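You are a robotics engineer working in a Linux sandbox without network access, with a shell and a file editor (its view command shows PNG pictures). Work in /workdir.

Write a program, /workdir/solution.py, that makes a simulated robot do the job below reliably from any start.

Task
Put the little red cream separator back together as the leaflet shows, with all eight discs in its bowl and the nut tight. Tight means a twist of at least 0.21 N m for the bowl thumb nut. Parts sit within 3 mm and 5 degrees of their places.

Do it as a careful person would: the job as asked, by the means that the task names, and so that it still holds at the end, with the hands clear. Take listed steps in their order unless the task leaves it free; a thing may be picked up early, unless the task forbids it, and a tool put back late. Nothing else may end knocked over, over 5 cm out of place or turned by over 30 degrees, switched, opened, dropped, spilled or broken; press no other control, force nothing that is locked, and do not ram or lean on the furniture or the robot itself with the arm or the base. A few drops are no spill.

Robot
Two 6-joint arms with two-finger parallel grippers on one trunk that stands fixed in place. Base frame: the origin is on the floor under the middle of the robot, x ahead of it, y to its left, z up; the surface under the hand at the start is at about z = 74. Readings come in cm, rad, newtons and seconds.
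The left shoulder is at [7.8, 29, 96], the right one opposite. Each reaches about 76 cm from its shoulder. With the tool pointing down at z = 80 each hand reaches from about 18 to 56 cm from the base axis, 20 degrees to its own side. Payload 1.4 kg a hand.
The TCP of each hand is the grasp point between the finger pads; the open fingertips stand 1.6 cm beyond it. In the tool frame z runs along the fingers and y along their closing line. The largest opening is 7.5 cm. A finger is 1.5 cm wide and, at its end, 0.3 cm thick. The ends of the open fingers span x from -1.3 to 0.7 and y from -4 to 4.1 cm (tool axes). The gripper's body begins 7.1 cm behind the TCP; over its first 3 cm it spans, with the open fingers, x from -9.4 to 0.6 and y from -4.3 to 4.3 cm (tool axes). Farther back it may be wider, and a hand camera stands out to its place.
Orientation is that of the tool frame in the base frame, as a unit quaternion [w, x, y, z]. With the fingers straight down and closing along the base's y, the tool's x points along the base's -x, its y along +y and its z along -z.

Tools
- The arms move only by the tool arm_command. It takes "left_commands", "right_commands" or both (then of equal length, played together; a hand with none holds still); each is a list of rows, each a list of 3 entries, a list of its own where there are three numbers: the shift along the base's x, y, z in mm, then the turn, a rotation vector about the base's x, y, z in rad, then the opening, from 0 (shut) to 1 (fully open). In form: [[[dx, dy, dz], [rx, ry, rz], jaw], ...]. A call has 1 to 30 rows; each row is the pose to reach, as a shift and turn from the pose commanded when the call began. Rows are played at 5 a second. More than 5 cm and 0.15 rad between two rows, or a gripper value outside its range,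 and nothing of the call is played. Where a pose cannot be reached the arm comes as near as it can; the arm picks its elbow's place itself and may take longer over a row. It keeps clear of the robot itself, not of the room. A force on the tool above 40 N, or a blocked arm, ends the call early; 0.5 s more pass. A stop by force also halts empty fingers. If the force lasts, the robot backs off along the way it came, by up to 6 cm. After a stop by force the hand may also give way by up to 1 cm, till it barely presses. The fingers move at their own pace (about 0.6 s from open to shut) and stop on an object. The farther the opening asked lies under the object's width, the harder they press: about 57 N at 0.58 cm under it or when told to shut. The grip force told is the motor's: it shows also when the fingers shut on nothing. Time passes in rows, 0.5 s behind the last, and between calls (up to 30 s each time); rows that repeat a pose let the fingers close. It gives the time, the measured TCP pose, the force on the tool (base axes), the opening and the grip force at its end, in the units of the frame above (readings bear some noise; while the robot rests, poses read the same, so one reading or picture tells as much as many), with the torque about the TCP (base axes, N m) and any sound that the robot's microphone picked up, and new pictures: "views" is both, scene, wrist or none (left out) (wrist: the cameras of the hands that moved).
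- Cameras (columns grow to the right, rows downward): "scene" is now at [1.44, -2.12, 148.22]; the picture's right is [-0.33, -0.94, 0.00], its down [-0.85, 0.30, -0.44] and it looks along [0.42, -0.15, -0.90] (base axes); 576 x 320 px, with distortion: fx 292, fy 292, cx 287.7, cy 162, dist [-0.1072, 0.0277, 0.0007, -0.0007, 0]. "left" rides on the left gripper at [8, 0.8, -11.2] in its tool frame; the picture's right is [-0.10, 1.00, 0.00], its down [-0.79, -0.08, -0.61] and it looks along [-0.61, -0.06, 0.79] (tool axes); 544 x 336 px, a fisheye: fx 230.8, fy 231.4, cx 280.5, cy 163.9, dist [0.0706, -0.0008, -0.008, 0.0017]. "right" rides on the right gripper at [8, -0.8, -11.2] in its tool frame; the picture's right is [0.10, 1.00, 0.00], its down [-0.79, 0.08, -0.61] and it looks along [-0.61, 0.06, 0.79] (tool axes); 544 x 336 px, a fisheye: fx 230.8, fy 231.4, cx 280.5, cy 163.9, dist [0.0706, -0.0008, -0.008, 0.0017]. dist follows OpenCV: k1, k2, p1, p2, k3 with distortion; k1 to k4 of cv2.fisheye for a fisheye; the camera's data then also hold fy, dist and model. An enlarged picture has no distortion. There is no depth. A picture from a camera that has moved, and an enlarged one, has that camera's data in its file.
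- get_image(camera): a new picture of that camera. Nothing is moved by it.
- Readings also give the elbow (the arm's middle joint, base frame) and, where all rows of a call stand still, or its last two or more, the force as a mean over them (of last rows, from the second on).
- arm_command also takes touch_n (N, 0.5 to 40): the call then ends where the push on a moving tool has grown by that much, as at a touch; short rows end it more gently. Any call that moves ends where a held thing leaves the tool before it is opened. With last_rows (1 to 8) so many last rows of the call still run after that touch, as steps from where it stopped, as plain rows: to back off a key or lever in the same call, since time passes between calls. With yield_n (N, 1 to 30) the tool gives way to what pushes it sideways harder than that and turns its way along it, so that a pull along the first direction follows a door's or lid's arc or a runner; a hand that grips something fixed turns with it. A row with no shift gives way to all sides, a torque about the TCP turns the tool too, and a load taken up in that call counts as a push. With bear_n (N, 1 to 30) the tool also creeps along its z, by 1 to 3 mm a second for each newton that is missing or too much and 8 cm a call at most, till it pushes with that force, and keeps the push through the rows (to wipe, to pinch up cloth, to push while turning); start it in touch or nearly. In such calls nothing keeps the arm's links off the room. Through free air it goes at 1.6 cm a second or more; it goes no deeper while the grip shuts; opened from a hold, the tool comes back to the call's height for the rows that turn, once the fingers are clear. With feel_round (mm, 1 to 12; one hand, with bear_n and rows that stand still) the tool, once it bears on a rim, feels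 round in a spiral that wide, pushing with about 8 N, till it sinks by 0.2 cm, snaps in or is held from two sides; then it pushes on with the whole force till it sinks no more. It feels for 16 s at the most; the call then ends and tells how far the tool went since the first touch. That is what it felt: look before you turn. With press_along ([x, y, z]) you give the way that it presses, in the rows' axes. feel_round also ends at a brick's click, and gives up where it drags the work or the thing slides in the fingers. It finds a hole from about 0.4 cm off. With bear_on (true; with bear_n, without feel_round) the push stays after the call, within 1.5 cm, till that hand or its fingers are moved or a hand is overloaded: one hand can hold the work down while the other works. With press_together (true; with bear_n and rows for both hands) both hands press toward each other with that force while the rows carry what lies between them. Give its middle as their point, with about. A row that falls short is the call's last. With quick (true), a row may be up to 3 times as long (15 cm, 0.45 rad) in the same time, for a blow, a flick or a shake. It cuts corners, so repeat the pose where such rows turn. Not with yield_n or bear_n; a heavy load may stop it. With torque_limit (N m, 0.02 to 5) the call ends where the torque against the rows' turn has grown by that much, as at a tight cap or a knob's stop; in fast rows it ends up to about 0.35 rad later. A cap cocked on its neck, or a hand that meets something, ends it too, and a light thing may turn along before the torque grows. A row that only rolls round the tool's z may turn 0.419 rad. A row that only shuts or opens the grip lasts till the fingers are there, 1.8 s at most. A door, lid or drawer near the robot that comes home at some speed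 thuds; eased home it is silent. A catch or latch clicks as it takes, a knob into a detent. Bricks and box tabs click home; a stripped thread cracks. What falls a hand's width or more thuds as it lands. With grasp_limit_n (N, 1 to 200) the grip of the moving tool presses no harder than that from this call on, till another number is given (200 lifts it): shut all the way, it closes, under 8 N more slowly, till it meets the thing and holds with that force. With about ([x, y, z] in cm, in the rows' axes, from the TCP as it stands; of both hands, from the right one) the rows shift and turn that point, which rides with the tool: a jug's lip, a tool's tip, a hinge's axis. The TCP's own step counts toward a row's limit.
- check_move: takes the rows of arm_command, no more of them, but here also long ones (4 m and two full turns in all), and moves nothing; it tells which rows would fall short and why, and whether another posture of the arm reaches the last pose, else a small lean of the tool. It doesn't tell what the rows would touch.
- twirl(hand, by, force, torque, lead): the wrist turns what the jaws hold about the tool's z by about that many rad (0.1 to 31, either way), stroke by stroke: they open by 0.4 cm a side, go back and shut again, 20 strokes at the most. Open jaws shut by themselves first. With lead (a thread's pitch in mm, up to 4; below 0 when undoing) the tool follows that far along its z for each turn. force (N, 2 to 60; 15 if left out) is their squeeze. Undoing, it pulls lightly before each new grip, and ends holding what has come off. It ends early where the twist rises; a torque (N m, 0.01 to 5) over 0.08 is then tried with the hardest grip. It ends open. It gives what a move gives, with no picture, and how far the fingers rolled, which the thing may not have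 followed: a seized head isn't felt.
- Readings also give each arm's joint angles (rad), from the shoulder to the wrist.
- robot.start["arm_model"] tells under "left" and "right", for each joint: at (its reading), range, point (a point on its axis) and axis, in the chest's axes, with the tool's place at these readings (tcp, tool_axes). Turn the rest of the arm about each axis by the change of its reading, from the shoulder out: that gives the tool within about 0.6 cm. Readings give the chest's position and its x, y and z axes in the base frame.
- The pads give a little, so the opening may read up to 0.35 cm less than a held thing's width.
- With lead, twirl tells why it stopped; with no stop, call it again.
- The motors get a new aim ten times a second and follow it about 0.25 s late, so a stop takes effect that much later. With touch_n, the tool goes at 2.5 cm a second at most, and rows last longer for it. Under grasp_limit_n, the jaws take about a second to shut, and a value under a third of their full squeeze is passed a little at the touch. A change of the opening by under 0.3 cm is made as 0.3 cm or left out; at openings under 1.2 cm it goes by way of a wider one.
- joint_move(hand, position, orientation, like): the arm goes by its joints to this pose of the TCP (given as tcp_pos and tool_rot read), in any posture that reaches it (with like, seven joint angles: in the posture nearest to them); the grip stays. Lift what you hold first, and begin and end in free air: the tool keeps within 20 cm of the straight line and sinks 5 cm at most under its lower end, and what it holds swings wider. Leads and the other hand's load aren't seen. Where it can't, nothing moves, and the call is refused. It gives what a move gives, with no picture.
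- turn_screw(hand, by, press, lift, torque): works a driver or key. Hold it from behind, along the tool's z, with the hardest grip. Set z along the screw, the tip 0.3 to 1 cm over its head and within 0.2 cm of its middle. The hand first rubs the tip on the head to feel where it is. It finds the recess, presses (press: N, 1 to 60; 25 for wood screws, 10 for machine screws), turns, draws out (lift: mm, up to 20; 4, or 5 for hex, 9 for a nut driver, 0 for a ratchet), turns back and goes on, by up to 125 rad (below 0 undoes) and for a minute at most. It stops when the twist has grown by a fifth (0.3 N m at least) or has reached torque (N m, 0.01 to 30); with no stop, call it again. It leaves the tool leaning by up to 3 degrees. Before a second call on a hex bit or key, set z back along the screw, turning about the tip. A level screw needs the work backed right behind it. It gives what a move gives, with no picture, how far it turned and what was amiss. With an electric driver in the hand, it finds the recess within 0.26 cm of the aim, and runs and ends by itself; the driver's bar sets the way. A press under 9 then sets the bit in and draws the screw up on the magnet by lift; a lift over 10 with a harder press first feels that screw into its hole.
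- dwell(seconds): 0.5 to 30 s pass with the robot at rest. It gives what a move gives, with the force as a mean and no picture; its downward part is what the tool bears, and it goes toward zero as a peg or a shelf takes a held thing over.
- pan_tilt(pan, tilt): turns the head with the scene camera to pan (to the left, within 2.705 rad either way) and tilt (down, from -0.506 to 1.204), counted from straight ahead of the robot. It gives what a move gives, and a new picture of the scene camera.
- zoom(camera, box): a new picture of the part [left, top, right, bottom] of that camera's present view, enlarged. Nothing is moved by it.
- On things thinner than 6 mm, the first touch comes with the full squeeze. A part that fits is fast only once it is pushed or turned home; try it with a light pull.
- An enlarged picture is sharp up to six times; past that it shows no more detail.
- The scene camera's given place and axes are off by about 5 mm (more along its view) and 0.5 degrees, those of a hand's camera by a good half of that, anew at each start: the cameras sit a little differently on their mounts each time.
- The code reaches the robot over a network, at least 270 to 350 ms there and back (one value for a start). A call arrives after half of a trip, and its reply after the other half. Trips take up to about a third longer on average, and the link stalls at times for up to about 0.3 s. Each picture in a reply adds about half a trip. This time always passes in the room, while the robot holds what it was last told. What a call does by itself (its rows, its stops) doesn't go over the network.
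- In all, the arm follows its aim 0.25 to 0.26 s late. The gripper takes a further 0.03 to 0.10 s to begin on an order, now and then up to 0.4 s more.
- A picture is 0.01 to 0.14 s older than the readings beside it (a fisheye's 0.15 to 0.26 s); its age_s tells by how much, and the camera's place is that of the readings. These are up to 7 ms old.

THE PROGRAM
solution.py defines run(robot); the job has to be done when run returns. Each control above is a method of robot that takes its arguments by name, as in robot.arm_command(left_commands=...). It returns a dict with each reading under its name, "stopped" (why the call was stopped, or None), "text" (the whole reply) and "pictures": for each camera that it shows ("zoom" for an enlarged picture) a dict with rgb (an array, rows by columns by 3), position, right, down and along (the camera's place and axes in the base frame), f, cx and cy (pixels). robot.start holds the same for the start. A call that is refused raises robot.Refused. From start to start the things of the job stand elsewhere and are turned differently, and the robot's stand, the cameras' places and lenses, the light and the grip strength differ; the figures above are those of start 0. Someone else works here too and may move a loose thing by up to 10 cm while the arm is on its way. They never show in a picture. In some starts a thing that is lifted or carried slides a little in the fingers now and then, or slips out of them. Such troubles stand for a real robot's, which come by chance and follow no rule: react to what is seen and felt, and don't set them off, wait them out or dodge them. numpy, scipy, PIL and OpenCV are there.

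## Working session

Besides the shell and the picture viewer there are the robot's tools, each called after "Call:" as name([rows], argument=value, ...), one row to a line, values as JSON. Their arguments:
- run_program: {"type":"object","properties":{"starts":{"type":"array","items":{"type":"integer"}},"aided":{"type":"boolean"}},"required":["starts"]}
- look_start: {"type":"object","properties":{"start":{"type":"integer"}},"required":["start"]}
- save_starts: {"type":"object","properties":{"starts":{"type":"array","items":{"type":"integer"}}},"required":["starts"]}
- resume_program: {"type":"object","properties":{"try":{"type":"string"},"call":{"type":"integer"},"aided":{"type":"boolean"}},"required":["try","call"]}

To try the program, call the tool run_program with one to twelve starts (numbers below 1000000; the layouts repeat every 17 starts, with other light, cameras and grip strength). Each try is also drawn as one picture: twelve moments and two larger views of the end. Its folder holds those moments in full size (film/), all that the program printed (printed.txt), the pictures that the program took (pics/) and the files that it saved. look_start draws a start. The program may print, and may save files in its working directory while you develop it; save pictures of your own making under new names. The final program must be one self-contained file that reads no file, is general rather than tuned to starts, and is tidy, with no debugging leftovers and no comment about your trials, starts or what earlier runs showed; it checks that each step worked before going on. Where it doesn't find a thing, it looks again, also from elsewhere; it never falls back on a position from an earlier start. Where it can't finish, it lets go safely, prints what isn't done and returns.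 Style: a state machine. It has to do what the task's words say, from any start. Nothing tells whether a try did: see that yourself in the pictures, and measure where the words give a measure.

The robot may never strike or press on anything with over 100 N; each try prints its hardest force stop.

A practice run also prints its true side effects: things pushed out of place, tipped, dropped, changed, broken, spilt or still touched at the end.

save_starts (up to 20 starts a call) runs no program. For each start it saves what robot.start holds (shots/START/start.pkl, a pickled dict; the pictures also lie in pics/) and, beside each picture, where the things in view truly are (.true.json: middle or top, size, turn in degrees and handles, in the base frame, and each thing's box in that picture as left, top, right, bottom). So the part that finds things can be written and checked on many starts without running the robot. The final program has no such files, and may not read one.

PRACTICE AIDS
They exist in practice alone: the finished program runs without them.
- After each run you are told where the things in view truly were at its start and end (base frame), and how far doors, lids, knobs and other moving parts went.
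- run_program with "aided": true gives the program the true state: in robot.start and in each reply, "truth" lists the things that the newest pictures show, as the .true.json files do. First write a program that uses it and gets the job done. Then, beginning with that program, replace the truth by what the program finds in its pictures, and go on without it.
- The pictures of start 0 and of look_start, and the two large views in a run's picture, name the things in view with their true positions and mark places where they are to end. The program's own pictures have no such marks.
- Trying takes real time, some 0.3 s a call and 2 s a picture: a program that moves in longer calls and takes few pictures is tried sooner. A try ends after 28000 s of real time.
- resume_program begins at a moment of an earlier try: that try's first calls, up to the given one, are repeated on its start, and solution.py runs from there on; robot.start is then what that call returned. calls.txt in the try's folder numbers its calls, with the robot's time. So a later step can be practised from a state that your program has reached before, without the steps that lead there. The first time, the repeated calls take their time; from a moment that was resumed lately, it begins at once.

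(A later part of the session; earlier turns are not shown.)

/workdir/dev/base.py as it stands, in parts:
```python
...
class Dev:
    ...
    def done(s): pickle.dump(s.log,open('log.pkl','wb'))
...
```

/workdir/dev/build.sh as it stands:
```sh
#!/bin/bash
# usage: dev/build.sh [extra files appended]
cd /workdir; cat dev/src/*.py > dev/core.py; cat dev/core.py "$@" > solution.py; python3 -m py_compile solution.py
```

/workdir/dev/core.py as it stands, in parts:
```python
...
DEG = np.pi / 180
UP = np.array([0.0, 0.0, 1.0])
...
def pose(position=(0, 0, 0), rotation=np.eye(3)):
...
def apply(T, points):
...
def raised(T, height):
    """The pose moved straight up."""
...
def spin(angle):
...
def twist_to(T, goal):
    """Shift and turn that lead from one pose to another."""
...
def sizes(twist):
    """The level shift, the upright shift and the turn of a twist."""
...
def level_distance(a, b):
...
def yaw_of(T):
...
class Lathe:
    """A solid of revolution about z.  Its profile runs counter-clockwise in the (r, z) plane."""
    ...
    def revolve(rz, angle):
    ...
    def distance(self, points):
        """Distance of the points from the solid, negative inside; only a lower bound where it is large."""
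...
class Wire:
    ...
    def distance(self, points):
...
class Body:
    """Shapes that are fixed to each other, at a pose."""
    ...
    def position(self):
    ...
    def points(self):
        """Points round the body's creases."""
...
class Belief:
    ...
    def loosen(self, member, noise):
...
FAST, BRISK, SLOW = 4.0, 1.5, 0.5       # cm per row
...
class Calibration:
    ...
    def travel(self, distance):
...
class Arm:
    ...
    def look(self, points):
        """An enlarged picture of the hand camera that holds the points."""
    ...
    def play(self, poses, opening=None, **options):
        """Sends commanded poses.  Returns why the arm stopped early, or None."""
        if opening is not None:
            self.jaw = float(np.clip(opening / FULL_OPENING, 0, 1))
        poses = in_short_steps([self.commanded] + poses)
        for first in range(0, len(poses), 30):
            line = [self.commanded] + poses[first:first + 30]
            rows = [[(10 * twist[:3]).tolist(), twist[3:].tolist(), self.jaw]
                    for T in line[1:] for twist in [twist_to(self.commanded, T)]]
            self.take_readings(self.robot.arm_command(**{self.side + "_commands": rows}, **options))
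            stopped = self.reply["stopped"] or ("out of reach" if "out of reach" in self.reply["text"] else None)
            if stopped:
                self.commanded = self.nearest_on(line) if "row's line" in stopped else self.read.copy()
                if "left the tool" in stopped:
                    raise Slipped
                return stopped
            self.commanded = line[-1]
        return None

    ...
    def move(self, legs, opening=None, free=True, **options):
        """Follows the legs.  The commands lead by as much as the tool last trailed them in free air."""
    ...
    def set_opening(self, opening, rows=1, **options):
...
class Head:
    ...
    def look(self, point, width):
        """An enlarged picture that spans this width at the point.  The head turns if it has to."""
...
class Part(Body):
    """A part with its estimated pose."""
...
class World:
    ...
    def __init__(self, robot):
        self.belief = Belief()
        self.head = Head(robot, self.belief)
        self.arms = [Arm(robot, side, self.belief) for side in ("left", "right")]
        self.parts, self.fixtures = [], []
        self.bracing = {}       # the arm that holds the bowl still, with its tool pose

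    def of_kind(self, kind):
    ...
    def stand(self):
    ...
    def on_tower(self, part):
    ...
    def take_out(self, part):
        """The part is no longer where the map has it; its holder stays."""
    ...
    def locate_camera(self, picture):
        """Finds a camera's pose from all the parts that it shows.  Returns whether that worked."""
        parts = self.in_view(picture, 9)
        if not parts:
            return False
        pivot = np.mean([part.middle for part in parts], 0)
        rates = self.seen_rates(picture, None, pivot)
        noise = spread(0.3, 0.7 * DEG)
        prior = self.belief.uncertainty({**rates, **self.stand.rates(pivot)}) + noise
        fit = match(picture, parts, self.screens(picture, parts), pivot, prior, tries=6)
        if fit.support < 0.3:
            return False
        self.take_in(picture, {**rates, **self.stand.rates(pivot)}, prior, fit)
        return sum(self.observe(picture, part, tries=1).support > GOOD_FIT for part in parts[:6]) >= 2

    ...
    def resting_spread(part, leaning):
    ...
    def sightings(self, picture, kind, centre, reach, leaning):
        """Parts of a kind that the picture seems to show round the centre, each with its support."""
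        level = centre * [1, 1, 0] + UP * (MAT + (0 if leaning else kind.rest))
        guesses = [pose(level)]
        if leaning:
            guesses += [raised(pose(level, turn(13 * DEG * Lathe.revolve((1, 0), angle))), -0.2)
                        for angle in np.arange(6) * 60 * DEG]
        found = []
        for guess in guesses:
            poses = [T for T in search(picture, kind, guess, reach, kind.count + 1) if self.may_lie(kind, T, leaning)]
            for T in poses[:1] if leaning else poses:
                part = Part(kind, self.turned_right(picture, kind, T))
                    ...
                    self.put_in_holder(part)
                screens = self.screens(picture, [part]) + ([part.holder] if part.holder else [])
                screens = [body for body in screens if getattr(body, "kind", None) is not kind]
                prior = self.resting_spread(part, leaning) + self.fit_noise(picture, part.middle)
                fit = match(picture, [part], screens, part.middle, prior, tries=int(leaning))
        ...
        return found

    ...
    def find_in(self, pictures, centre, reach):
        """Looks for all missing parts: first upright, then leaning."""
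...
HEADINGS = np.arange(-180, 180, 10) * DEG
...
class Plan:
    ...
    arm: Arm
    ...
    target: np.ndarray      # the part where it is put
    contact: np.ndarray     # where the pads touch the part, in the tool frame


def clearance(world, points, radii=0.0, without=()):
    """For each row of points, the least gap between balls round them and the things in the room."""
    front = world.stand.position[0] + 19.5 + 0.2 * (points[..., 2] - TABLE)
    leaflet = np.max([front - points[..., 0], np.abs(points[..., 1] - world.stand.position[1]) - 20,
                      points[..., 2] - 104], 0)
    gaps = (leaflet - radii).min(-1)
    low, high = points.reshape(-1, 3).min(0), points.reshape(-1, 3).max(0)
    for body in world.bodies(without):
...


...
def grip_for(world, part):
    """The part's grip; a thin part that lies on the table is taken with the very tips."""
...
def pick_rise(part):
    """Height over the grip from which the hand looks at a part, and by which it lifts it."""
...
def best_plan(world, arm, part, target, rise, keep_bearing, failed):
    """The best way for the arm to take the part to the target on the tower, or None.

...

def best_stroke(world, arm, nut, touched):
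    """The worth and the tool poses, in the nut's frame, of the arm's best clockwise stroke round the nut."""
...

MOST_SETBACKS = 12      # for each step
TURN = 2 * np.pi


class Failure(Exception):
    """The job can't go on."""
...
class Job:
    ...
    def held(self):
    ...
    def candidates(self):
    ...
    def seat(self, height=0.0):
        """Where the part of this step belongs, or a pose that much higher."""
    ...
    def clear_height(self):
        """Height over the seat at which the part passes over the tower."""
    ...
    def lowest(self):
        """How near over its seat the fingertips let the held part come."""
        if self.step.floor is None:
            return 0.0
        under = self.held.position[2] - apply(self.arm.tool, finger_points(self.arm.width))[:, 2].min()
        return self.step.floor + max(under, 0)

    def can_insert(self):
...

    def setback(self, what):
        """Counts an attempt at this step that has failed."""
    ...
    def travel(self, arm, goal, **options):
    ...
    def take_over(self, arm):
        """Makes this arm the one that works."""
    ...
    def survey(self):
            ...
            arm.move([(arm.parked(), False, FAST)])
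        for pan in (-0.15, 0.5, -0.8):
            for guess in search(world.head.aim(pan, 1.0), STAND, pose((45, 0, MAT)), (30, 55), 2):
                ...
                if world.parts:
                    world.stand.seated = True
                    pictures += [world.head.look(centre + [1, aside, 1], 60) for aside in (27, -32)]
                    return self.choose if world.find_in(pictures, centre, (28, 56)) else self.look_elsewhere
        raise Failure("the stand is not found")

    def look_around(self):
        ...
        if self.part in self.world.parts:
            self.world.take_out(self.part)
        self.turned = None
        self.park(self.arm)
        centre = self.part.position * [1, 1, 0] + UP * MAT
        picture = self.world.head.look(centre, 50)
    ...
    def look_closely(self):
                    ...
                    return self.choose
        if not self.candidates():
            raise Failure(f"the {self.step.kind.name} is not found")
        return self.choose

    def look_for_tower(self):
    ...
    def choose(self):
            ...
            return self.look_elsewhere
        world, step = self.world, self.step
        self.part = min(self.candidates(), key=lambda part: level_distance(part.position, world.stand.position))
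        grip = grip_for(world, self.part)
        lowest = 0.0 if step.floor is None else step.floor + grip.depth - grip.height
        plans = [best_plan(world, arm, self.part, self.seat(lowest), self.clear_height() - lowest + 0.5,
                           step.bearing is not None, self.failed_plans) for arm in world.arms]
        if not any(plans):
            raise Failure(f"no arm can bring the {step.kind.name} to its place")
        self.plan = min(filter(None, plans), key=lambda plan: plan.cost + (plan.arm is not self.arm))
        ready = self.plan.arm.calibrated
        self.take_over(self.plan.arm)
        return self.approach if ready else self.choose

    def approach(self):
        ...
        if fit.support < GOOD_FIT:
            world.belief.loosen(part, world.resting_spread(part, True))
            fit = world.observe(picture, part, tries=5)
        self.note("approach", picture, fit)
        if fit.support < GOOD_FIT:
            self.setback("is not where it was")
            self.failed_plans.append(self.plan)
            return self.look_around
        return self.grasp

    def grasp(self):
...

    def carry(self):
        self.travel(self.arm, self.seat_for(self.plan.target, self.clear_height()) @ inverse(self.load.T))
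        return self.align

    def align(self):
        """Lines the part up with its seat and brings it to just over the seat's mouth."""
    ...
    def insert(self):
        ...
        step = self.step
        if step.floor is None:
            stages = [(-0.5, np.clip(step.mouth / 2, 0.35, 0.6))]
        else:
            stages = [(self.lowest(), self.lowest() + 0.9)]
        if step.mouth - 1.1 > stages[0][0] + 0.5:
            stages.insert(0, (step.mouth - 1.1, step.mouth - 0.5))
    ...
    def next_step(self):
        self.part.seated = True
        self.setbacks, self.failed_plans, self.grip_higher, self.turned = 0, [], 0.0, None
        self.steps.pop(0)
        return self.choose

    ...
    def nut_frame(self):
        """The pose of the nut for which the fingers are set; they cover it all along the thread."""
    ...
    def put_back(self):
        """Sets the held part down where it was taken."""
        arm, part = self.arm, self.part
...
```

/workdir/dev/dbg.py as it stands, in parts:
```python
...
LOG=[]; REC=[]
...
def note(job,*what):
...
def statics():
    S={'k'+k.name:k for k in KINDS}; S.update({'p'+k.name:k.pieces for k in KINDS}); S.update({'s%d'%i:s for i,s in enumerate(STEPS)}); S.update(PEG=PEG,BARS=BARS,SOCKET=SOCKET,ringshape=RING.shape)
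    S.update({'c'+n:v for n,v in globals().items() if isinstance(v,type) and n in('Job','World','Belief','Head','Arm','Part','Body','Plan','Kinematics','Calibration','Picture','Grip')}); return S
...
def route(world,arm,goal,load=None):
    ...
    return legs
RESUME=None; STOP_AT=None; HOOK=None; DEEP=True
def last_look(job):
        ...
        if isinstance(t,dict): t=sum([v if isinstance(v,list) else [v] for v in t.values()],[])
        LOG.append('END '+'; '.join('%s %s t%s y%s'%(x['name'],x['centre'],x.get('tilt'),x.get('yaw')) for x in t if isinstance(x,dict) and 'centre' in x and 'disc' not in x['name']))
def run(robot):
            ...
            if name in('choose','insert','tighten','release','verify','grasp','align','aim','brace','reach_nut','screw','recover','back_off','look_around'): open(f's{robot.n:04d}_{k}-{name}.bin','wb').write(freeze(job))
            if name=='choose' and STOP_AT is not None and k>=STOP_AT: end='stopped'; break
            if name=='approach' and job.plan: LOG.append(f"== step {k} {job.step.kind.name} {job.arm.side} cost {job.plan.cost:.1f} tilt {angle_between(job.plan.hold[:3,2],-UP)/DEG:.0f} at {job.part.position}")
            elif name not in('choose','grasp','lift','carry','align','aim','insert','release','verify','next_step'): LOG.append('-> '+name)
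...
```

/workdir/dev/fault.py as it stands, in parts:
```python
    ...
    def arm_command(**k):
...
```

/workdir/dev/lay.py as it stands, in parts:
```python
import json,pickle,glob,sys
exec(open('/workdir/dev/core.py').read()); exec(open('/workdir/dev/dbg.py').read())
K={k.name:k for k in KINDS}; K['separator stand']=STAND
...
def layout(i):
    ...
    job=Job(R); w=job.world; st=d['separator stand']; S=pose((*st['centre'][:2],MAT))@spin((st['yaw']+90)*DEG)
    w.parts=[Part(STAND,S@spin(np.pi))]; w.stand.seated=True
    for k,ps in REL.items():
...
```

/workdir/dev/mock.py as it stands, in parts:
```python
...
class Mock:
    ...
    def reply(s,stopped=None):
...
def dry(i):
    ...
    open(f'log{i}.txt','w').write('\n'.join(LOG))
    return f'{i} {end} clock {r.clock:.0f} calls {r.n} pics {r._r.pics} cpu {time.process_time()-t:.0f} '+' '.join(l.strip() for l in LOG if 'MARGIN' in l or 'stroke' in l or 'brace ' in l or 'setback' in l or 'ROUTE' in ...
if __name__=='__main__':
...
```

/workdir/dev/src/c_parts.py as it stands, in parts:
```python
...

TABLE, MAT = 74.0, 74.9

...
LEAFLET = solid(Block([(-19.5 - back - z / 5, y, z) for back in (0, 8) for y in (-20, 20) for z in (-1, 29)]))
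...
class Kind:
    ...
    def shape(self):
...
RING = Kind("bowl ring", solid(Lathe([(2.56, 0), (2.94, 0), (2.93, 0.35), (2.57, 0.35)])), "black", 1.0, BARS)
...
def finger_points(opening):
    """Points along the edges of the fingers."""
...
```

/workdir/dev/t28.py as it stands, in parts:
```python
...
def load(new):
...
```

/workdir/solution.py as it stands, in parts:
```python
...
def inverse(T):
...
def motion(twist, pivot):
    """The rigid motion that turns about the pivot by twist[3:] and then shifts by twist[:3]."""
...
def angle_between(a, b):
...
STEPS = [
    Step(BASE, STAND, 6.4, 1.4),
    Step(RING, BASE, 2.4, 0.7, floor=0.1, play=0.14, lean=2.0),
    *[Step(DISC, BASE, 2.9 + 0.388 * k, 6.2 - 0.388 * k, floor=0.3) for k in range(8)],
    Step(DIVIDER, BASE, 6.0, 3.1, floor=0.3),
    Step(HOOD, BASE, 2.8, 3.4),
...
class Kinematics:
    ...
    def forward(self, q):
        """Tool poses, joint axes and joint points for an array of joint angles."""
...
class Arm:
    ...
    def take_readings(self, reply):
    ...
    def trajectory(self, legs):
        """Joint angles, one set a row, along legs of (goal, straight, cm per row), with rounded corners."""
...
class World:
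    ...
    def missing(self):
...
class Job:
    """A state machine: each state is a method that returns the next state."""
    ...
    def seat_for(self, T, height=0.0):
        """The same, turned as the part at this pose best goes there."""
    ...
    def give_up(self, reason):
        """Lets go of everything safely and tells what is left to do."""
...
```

```bash
cd /workdir; cat > dev/ed.py <<'E'
def sub(f,a,b,n=1):
    import glob
    p=glob.glob('/workdir/dev/src/'+f+'*')[0]; s=open(p).read(); assert s.count(a)==n,(f,a,s.count(a)); open(p,'w').write(s.replace(a,b))
E
cd dev; python3 - <<'E'
from ed import sub
# world
sub('e','''        self.bracing = {}       # the arm that holds the bowl still, with its tool pose
''','''        self.leaflet = None
        self.doubts = []        # places where a part seemed to lie and could not be taken
        self.bracing = {}       # the arm that holds the bowl still, with its tool pose
''')
sub('e','''            return False
        return all(level_distance(other.position''','''            return False
        if sum(level_distance(place, T[:3, 3]) < 2 for place in self.doubts) > 1:
            return False
        return all(level_distance(other.position''')
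sub('e','''                screens = self.screens(picture, [part]) + ([part.holder] if part.holder else [])
                screens = [body for body in screens if getattr(body, "kind", None) is not kind]
''','''                screens = [body for body in self.screens(picture, [part]) + [part.holder, self.leaflet]
                           if body and getattr(body, "kind", None) is not kind]
''')
sub('f','''    front = world.stand.position[0] + 19.5 + 0.2 * (points[..., 2] - TABLE)
    leaflet = np.max([front - points[..., 0], np.abs(points[..., 1] - world.stand.position[1]) - 20,
                      points[..., 2] - 104], 0)
    gaps = (leaflet - radii).min(-1)
''','''    gaps = (world.leaflet.distance(points) - radii).min(-1)
''')
sub('c','TABLE, MAT = 74.0, 74.9','MAT = 74.9      # height of the mat that the parts lie on')
# job
sub('g','''        """How near over its seat the fingertips let the held part come."""
        if self.step.floor is None:
            return 0.0
        under = self.held.position[2] - apply(self.arm.tool, finger_points(self.arm.width))[:, 2].min()
        return self.step.floor + max(under, 0)
''','''        """How near over its seat the held part is brought; the fingertips that reach under the ring stay clear."""
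        under = self.held.position[2] - apply(self.arm.tool, finger_points(self.arm.width))[:, 2].min()
        return self.step.drop + (max(under, 0) if self.part.kind is RING else 0)
''')
sub('g','''        for pan in (-0.15, 0.5, -0.8):''','''        for pan in (0.0, 0.6, -0.7):''')
sub('g','''                    world.stand.seated = True
                    pictures += [world.head.look(centre + [1, aside, 1], 60) for aside in (27, -32)]
                    return self.choose if world.find_in(pictures, centre, (28, 56)) else self.look_elsewhere
''','''                    world.stand.seated, world.leaflet = True, Body(LEAFLET, world.stand.T)
                    pictures += [world.head.look(centre + [ahead, aside, 1], 60)
                                 for ahead in (-8, 9) for aside in (25, -30)]
                    return self.choose if world.find_in(pictures, centre, (28, 60)) else self.look_elsewhere
''')
sub('g','''            self.world.take_out(self.part)
        self.turned = None
''','''            self.world.take_out(self.part)
            self.world.doubts.append(self.part.position)
        self.turned = None
''')
sub('g','''        if not self.candidates():
            raise Failure(f"the {self.step.kind.name} is not found")
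        return self.choose
''','''        if not (self.candidates() or world.doubts):
            raise Failure(f"the {self.step.kind.name} is not found")
        world.doubts = []
        return self.choose
''')
sub('g','''        world, step = self.world, self.step
        self.part = min(self.candidates(), key=lambda part: level_distance(part.position, world.stand.position))
        grip = grip_for(world, self.part)
        lowest = 0.0 if step.floor is None else step.floor + grip.depth - grip.height
        plans = [best_plan(world, arm, self.part, self.seat(lowest), self.clear_height() - lowest + 0.5,
                           step.bearing is not None, self.failed_plans) for arm in world.arms]
        if not any(plans):
            raise Failure(f"no arm can bring the {step.kind.name} to its place")
        self.plan = min(filter(None, plans), key=lambda plan: plan.cost + (plan.arm is not self.arm))
        ready = self.plan.arm.calibrated
        self.take_over(self.plan.arm)
        return self.approach if ready else self.choose
''','''        for self.part in sorted(self.candidates(), key=lambda part: level_distance(part.position, self.seat()[:3, 3])):
            plan = self.plan_to_seat(self.part)
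            if not plan or plan.cost > AWKWARD:
                plan = self.plan_to_pass_on(plan.cost if plan else np.inf) or plan
            if plan:
                self.plan, ready = plan, plan.arm.calibrated
                self.take_over(plan.arm)
                return self.approach if ready else self.choose
        self.setback("can't be brought to its place by either arm")
        return self.look_around
''')
sub('g','''    def setback(self, what):''','''    def plan_for(self, part, target, rise, keep_bearing):
        """The better of the two arms' ways to take the part to the target, or None."""
        plans = [best_plan(self.world, arm, part, target, rise, keep_bearing, self.failed_plans)
                 for arm in self.world.arms]
        return min(filter(None, plans), key=lambda plan: plan.cost + (plan.arm is not self.arm), default=None)

    def plan_to_seat(self, part):
        step, grip = self.step, grip_for(self.world, part)
        lowest = step.drop + (grip.depth - grip.height) * (part.kind is RING)
        return self.plan_for(part, self.seat(lowest), self.clear_height() - lowest + 0.5, step.bearing is not None)

    def plan_to_pass_on(self, direct_cost):
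        """A plan to set the part down where the other arm gets at it well, if that is the better way."""
        part, place = self.part, free_place(self.world, self.part)
        if place is None or part.holder or self.world.on_tower(part):
            return None
        first, second = self.plan_for(part, place, pick_rise(part), False), self.plan_to_seat(Part(part.kind, place))
        return first if first and second and max(first.cost, second.cost) + 2 < direct_cost else None

    def setback(self, what):''')
sub('g','''MOST_SETBACKS = 12      # for each step
''','''MOST_SETBACKS = 12      # for each step
AWKWARD = 6.5           # cost of a plan over which a part is rather passed on to the other arm
''')
sub('f','''def best_stroke(''','''def free_place(world, part):
    """A pose on the mat in front of the stand with room for the part and the fingers, or None."""
    places = world.stand.position + Lathe.revolve((12, 0), np.arange(120, 271, 10) * DEG)
    gaps = clearance(world, places[:, None] + UP, part.kind.shape.radius, without=[part])
    best = np.argmax(np.minimum(gaps, 3) - 0.01 * places[:, 1])
    return pose(places[best]) @ spin(yaw_of(part.T)) if gaps[best] > 1.5 else None


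def best_stroke(''')
sub('f','''    """The best way for the arm to take the part to the target on the tower, or None.''','''    """The best way for the arm to take the part to the target, or None.''')
sub('g','''            self.failed_plans.append(self.plan)
            return self.look_around
        return self.grasp
''','''            self.failed_plans.append(self.plan)
            return self.verify if world.on_tower(part) else self.look_around
        return self.grasp
''')
sub('g','''        world.belief.loosen(part, world.resting_spread(part, True))
        return self.choose

    def lift''','''        world.belief.loosen(part, world.resting_spread(part, True))
        return self.verify if world.on_tower(part) else self.choose

    def lift''')
sub('g','''            raise Slipped
        return self.aim if nearly_seated else self.carry
''','''            raise Slipped
        return self.aim if nearly_seated else self.carry
''')
sub('g','''    def carry(self):
        self.travel(''','''    def carry(self):
        if not self.plan.to_seat:
            self.part.T = self.plan.target
            return self.put_back
        self.travel(''')
sub('g','''        return first if first and second and max(first.cost, second.cost) + 2 < direct_cost else None
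''','''        if first and second and max(first.cost, second.cost) + 2 < direct_cost:
            return replace(first, to_seat=False)
        return None
''')
sub('f','''    contact: np.ndarray     # where the pads touch the part, in the tool frame
''','''    contact: np.ndarray     # where the pads touch the part, in the tool frame
    to_seat: bool = True    # or only to a place on the mat, for the other arm
''')
sub('g','''        if step.floor is None:
            stages = [(-0.5, np.clip(step.mouth / 2, 0.35, 0.6))]
        else:
            stages = [(self.lowest(), self.lowest() + 0.9)]
''','''        if step.drop:
            stages = [(self.lowest(), self.lowest() + (0.9 if step.kind is RING else 0.55))]
        else:
            stages = [(-step.push, np.clip(step.mouth / 2, 0.35, 0.6))]
''')
sub('g','''        self.setbacks, self.failed_plans, self.grip_higher, self.turned = 0, [], 0.0, None
''','''        self.setbacks, self.failed_plans, self.grip_higher, self.turned = 0, [], 0.0, None
        self.world.doubts = []
''')
sub('g','''        """Sets the held part down where it was taken."""''','''        """Sets the held part down at its place on the mat."""''')
E
grep -n "TABLE" src/*.py; sed -i 's/w.parts=\[Part(STAND,S@spin(np.pi))\]; w.stand.seated=True/w.parts=[Part(STAND,S@spin(np.pi))]; w.stand.seated=True; w.leaflet=Body(LEAFLET,w.stand.T)/' lay.py; sed -i 's/S.update(PEG=PEG,/S.update(LEAFLET=LEAFLET,PEG=PEG,/' dbg.py
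```

```text
(no output)
```

```bash
cd /workdir/dev; python3 - <<'E'
from ed import sub
sub('g','''            stopped = arm.move([(raised(tool, -0.5), True, speed) for tool in tools], free=False, torque_limit=torque)
            reached = int(np.argmin([sizes(twist_to(arm.tool, tool))[2] for tool in tools]))
            self.note("twist", reached, arm.width, arm.reply[arm.side + "_wrist_torque"], twist_to(tools[reached], arm.tool))
            self.turned += np.sign(angle) * reached * (HEADINGS[1] - HEADINGS[0])
            arm.set_opening(self.grip.opening, 2)
            arm.move([(tool, True, FAST) for tool in tools[reached::-1]])
            if stopped:
                if "torque" not in stopped:
                    raise Blocked
                return True
        return False
''','''            for piece in [tools] if speed == FAST else np.array_split(tools[1:], len(tools) // 2):
                legs = [(raised(tool, -0.5), True, speed) for tool in piece]
                stopped = arm.move(legs, free=False, torque_limit=torque) or ""
                resists = "torque" in stopped or sense * arm.torque[2] > torque + FRICTION
                self.note("twist", arm.width, arm.torque, twist_to(piece[-1], arm.tool))
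                if stopped or resists:
                    break
            reached = int(np.argmin([sizes(twist_to(arm.tool, tool))[2] for tool in tools]))
            self.turned += sense * reached * (HEADINGS[1] - HEADINGS[0])
            arm.set_opening(self.grip.opening, 2)
            arm.move([(tool, True, FAST) for tool in tools[reached::-1]])
            if resists:
                return True
            if stopped:
                raise Blocked
        return False
''')
sub('g','''        arm, goal = self.arm, self.turned + angle
        tools = self.nut_frame() @ self.stroke[::int(np.sign(angle))]
        while (goal - self.turned) * np.sign(angle) > 15 * DEG:
''','''        arm, goal, sense = self.arm, self.turned + angle, int(np.sign(angle))
        tools = self.nut_frame() @ self.stroke[::sense]
        while (goal - self.turned) * sense > 15 * DEG:
''')
sub('g','''self.note("closed", arm.width, arm.reply[arm.side + "_wrist_torque"])''','''self.note("closed", arm.width, arm.torque)''')
sub('d','''        self.reply, self.width = reply, reply[self.side + "_width"]
''','''        self.reply, self.width, self.torque = reply, reply[self.side + "_width"], reply[self.side + "_wrist_torque"]
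''')
sub('c','''TIGHT = 0.33        # N m; well over what is asked, as the joints' friction blurs the reading
''','''TIGHT = 0.33        # N m; well over what is asked, as the reading is rough
FRICTION = 0.12     # N m; what the joints add to the reading of the twist
''')
sub('c','''    tilt: float = 12.0      # how far the tool best leans (degrees)
''','''    tilt: float = 12.0      # how far the tool best leans (degrees)
    press: float = 0.0      # how far the soft arm is told to press the fingertips on the table
''')
sub('f','replace(grip, depth=grip.height, tilt=0)','replace(grip, depth=grip.height, tilt=0, press=0.3)')
sub('g','''            self.note("at grip", twist_to(goal, arm.tool))
            arm.set_opening(0, 2, grasp_limit_n=grip.force)
''','''            if grip.press:
                arm.move([(raised(goal, -grip.press), True, SLOW)], free=False)
            self.note("at grip", twist_to(goal, arm.tool))
            arm.set_opening(0, 2, grasp_limit_n=grip.force)
''')
E
cd ..; dev/build.sh; cd dev; sed -i "s/cost {job.plan.cost:.1f} tilt/cost {job.plan.cost:.1f}{'' if job.plan.to_seat else ' RELAY'} tilt/" dbg.py mock.py; sed -i "s/if 'MARGIN' in l or/if 'RELAY' in l or 'MARGIN' in l or/" mock.py; time OMP_NUM_THREADS=1 python3 mock.py 14 6 16 4; grep -A1 "== thumb\|== bowl hood" /tmp/mock/log14.txt /tmp/mock/log6.txt | grep ==
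```

```text
14 ok clock 1040 calls 441 pics 85 cpu 72 MARGIN -0.02 == bowl hood left cost 2.0 RELAY tilt 30 == thumb nut left cost 4.0 RELAY tilt 30 [215 468s] brace left 88.00 [223 487s] stroke right 14 15.00 MARGIN -0.02
6 ok clock 899 calls 388 pics 83 cpu 66 [186 372s] brace left 88.00 [195 393s] stroke right 19 10.00
16 ok clock 1014 calls 444 pics 83 cpu 63 MARGIN -0.02 MARGIN -0.02 [188 388s] brace left 88.00 [196 405s] stroke right 11 25.00 MARGIN -0.02 MARGIN -0.02 MARGIN -0.02
4 ok clock 917 calls 389 pics 83 cpu 57 MARGIN -0.02 [187 388s] brace left 88.00 [195 404s] stroke right 19 10.00 MARGIN -0.02
/tmp/mock/log14.txt:== bowl hood left cost 2.0 RELAY tilt 30
/tmp/mock/log14.txt:== bowl hood right cost 0.5 tilt 20
/tmp/mock/log14.txt:== thumb nut left cost 4.0 RELAY tilt 30
/tmp/mock/log14.txt:== thumb nut right cost 1.9 tilt 20
/tmp/mock/log6.txt:== bowl hood right cost 2.2 tilt 30
/tmp/mock/log6.txt:== thumb nut right cost 5.5 tilt 35
real	2m11.889s
user	4m17.507s
sys	0m1.301s
```

```bash
cd /workdir/dev; python3 - <<'E'
from ed import sub
sub('g','''        part, place = self.part, free_place(self.world, self.part)
        if place is None or part.holder or self.world.on_tower(part):
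            return None
''','''        part, place = self.part, free_place(self.world, self.part)
        if place is None or part.holder or len(part.pieces) > 1 or self.world.on_tower(part):
            return None
''')
sub('g','if first and second and max(first.cost, second.cost) + 2 < direct_cost:','if first and second and max(first.cost, second.cost + 2.5) < direct_cost:')
sub('g','AWKWARD = 6.5 ','AWKWARD = 4.5 ')
import pickle,glob,numpy as np
P=np.array([(lambda s:s['left_tcp_pos']+s['right_tcp_pos'])(pickle.load(open(f'/workdir/shots/{i}/start.pkl','rb'))) for i in range(17)])
for f in sorted(glob.glob('/workdir/runs/027_*/rec.pkl')):
    s=pickle.load(open(f,'rb'))[0]; d=np.linalg.norm(P-(s['left_tcp_pos']+s['right_tcp_pos']),axis=1); print(f[-15:-8],d.argmin(),np.sort(d)[:2].round(2),end='; ')
open('/tmp/P.txt','w').write(repr(P.round(1).tolist()))
E
```

```text
start17 0 [3.06 4.37]; start18 1 [ 4.41 10.07]; start19 13 [10.23 12.87]; start20 10 [3.41 4.54]; start21 2 [1.16 4.3 ]; start23 14 [ 5.75 21.39]; start25 9 [3.04 4.14]; start26 9 [4.24 4.53]; start27 10 [4.43 5.65]; start30 11 [2.61 7.05]; start31 13 [11.15 13.9 ]; start33 16 [1.16 3.51]; 
```

```bash
cd /workdir; cat > dev/x11.py <<'E'
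def where(job):
    t=job.robot.start['truth']
    if isinstance(t,dict): t=sum([v if isinstance(v,list) else [v] for v in t.values()],[])
    c=np.array([x for x in t if 'stand' in x['name']][0]['centre'][:2])
    S={0:(41,-10),1:(50,-.7),2:(45,-10.4),3:(40,-17.5),4:(46,-10),7:(46,-20),8:(40.5,-15),9:(41,-20),13:(45,-5),14:(51,-15),16:(51,-5)}
    return min(S,key=lambda k:np.linalg.norm(c-S[k]))
DROPS={0:[9],1:[1],2:[10,16],3:[15],4:[14],7:[11],8:[9,17],9:[12],13:[13]}; SHIFT={4:5}
SKIP={1:1,9:2,10:1,11:2,12:1,16:1}
def HOOK(job,state):
    L=where(job); LOG.append(f'layout {L}'); drops=list(DROPS.get(L,[])); done=[]; real=Job.carry; give_up=Job.give_up; shift=[SHIFT.get(L)]
    def carry(self):
        k=len(STEPS)-len(self.steps); arm=self.arm
        if k==shift[0]:
            shift[0]=None; LOG.append('INJECT tower shift')
            for p in self.world.tower: p.T=pose((3,-6,0))@p.T
        if k not in drops or not self.plan.to_seat: return real(self)
        drops.remove(k); done.append(k)
        legs=route(self.world,arm,self.seat_for(self.plan.target,self.clear_height())@inverse(self.load.T),self.load)
        poses=arm.kinematics.forward(arm.trajectory(legs))[0]; poses=motion(arm.lead,poses[:,:3,3])@poses
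        far=level_distance(poses[:,:3,3],poses[0,:3,3]); n=min(int(np.argmax(far>2.0)),25); P=list(poses[:n+3])
        rows=[[(10*t[:3]).tolist(),t[3:].tolist(),0.0 if i<n-2 else min((arm.width+1.5)/7.5,1)] for i,T in enumerate(P) for t in [twist_to(arm.commanded,T)]]
        arm.take_readings(self.robot.arm_command(**{arm.side+'_commands':rows})); arm.commanded=P[-1]; arm.set_opening(0,2)
        LOG.append(f'INJECT drop at {self.held.position} width {arm.width}')
        raise Slipped
    def skip(self,reason):
        k=len(STEPS)-len(self.steps); steps=self.steps; give_up(self,reason); last_look(self)
        if k in done and k in SKIP:
            LOG.append('SKIP'); del self.steps[:SKIP[k]]; self.setbacks,self.failed_plans,self.grip_higher,self.turned,self.load=0,[],0.0,None,None; self.world.doubts=[]
            return self.choose
    Job.carry=carry; Job.give_up=skip
    return state
E
python3 - <<'E'
p='/workdir/dev/dbg.py'; s=open(p).read()
s=s.replace("            if name=='choose' and STOP_AT","            if time.time()-t0>CAP: end='TIMECAP'; break\n            if name=='choose' and STOP_AT").replace("RESUME=None; STOP_AT=None;","CAP=11800; RESUME=None; STOP_AT=None;")
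s=s.replace("if isinstance(x,dict) and 'centre' in x and 'disc' not in x['name']))","if isinstance(x,dict) and 'centre' in x and ('disc' not in x['name'] or level_distance(np.array(x['centre']),p)>1)))")
open(p,'w').write(s)
E
cat > /tmp/stop.py <<'E'
_choose=Job.choose
def choose(self):
    LOG.append('missing '+str([k.name for k in self.world.missing()])+' clock %.0f'%self.robot.clock)
    s=self.world.stand.position
    for p in self.world.parts: LOG.append('%s %s lean %.0f %s'%(p.kind.name,(p.position-s).round(1),angle_between(p.axis,UP)/DEG,'H' if p.holder else ''))
Job.choose=choose
E
dev/build.sh dev/dbg.py /tmp/stop.py; grep -c "" solution.py
```

```text
2363
```

```bash
cd /workdir; ls; ls dev; wc -l dev/src/*.py; cat dev/build.sh; cat /tmp/stop.py
```

```text
__pycache__
dev
pics
runs
shots
solution.py
start0
base.py
build.sh
core.py
dbg.py
draw.py
e1.py
e2.py
e3.py
e4.py
ed.py
fault.py
g1.py
g2.py
g3.py
g4.py
g5.py
g6.py
g7.py
g8.py
ins.py
lag.py
lay.py
lg.sh
mock.py
mont.py
out
plot.py
rec.py
refine.py
resume.sh
shapes0.py
show.py
src
src_v6
src_v7
t1.py
t10.py
t11.py
t12.py
t13.py
t14.py
t15.py
t16.py
t17.py
t18.py
t19.py
t2.py
t20.py
t21.py
t22.py
t23.py
t24.py
t25.py
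t26.py
t27.py
t28.py
t3.py
t30.py
t31.py
t32.py
t33.py
t34.py
t35.py
t36.py
t37.py
t38.py
t39.py
t4.py
t40.py
t5.py
t6.py
t7.py
t8.py
t9.py
tab.py
vis0.py
x1.py
x10.py
x11.py
x2.py
x3.py
x3p.py
x4.py
x5.py
x6.py
x7.py
x8.py
x9.py
   324 dev/src/a_geometry.py
   276 dev/src/b_vision.py
   197 dev/src/c_parts.py
   368 dev/src/d_arm.py
   248 dev/src/e_world.py
   172 dev/src/f_plan.py
   668 dev/src/g_job.py
  2253 total
#!/bin/bash
# usage: dev/build.sh [extra files appended]
cd /workdir; cat dev/src/*.py > dev/core.py; cat dev/core.py "$@" > solution.py; python3 -m py_compile solution.py
_choose=Job.choose
def choose(self):
    LOG.append('missing '+str([k.name for k in self.world.missing()])+' clock %.0f'%self.robot.clock)
    s=self.world.stand.position
    for p in self.world.parts: LOG.append('%s %s lean %.0f %s'%(p.kind.name,(p.position-s).round(1),angle_between(p.axis,UP)/DEG,'H' if p.holder else ''))
Job.choose=choose
```

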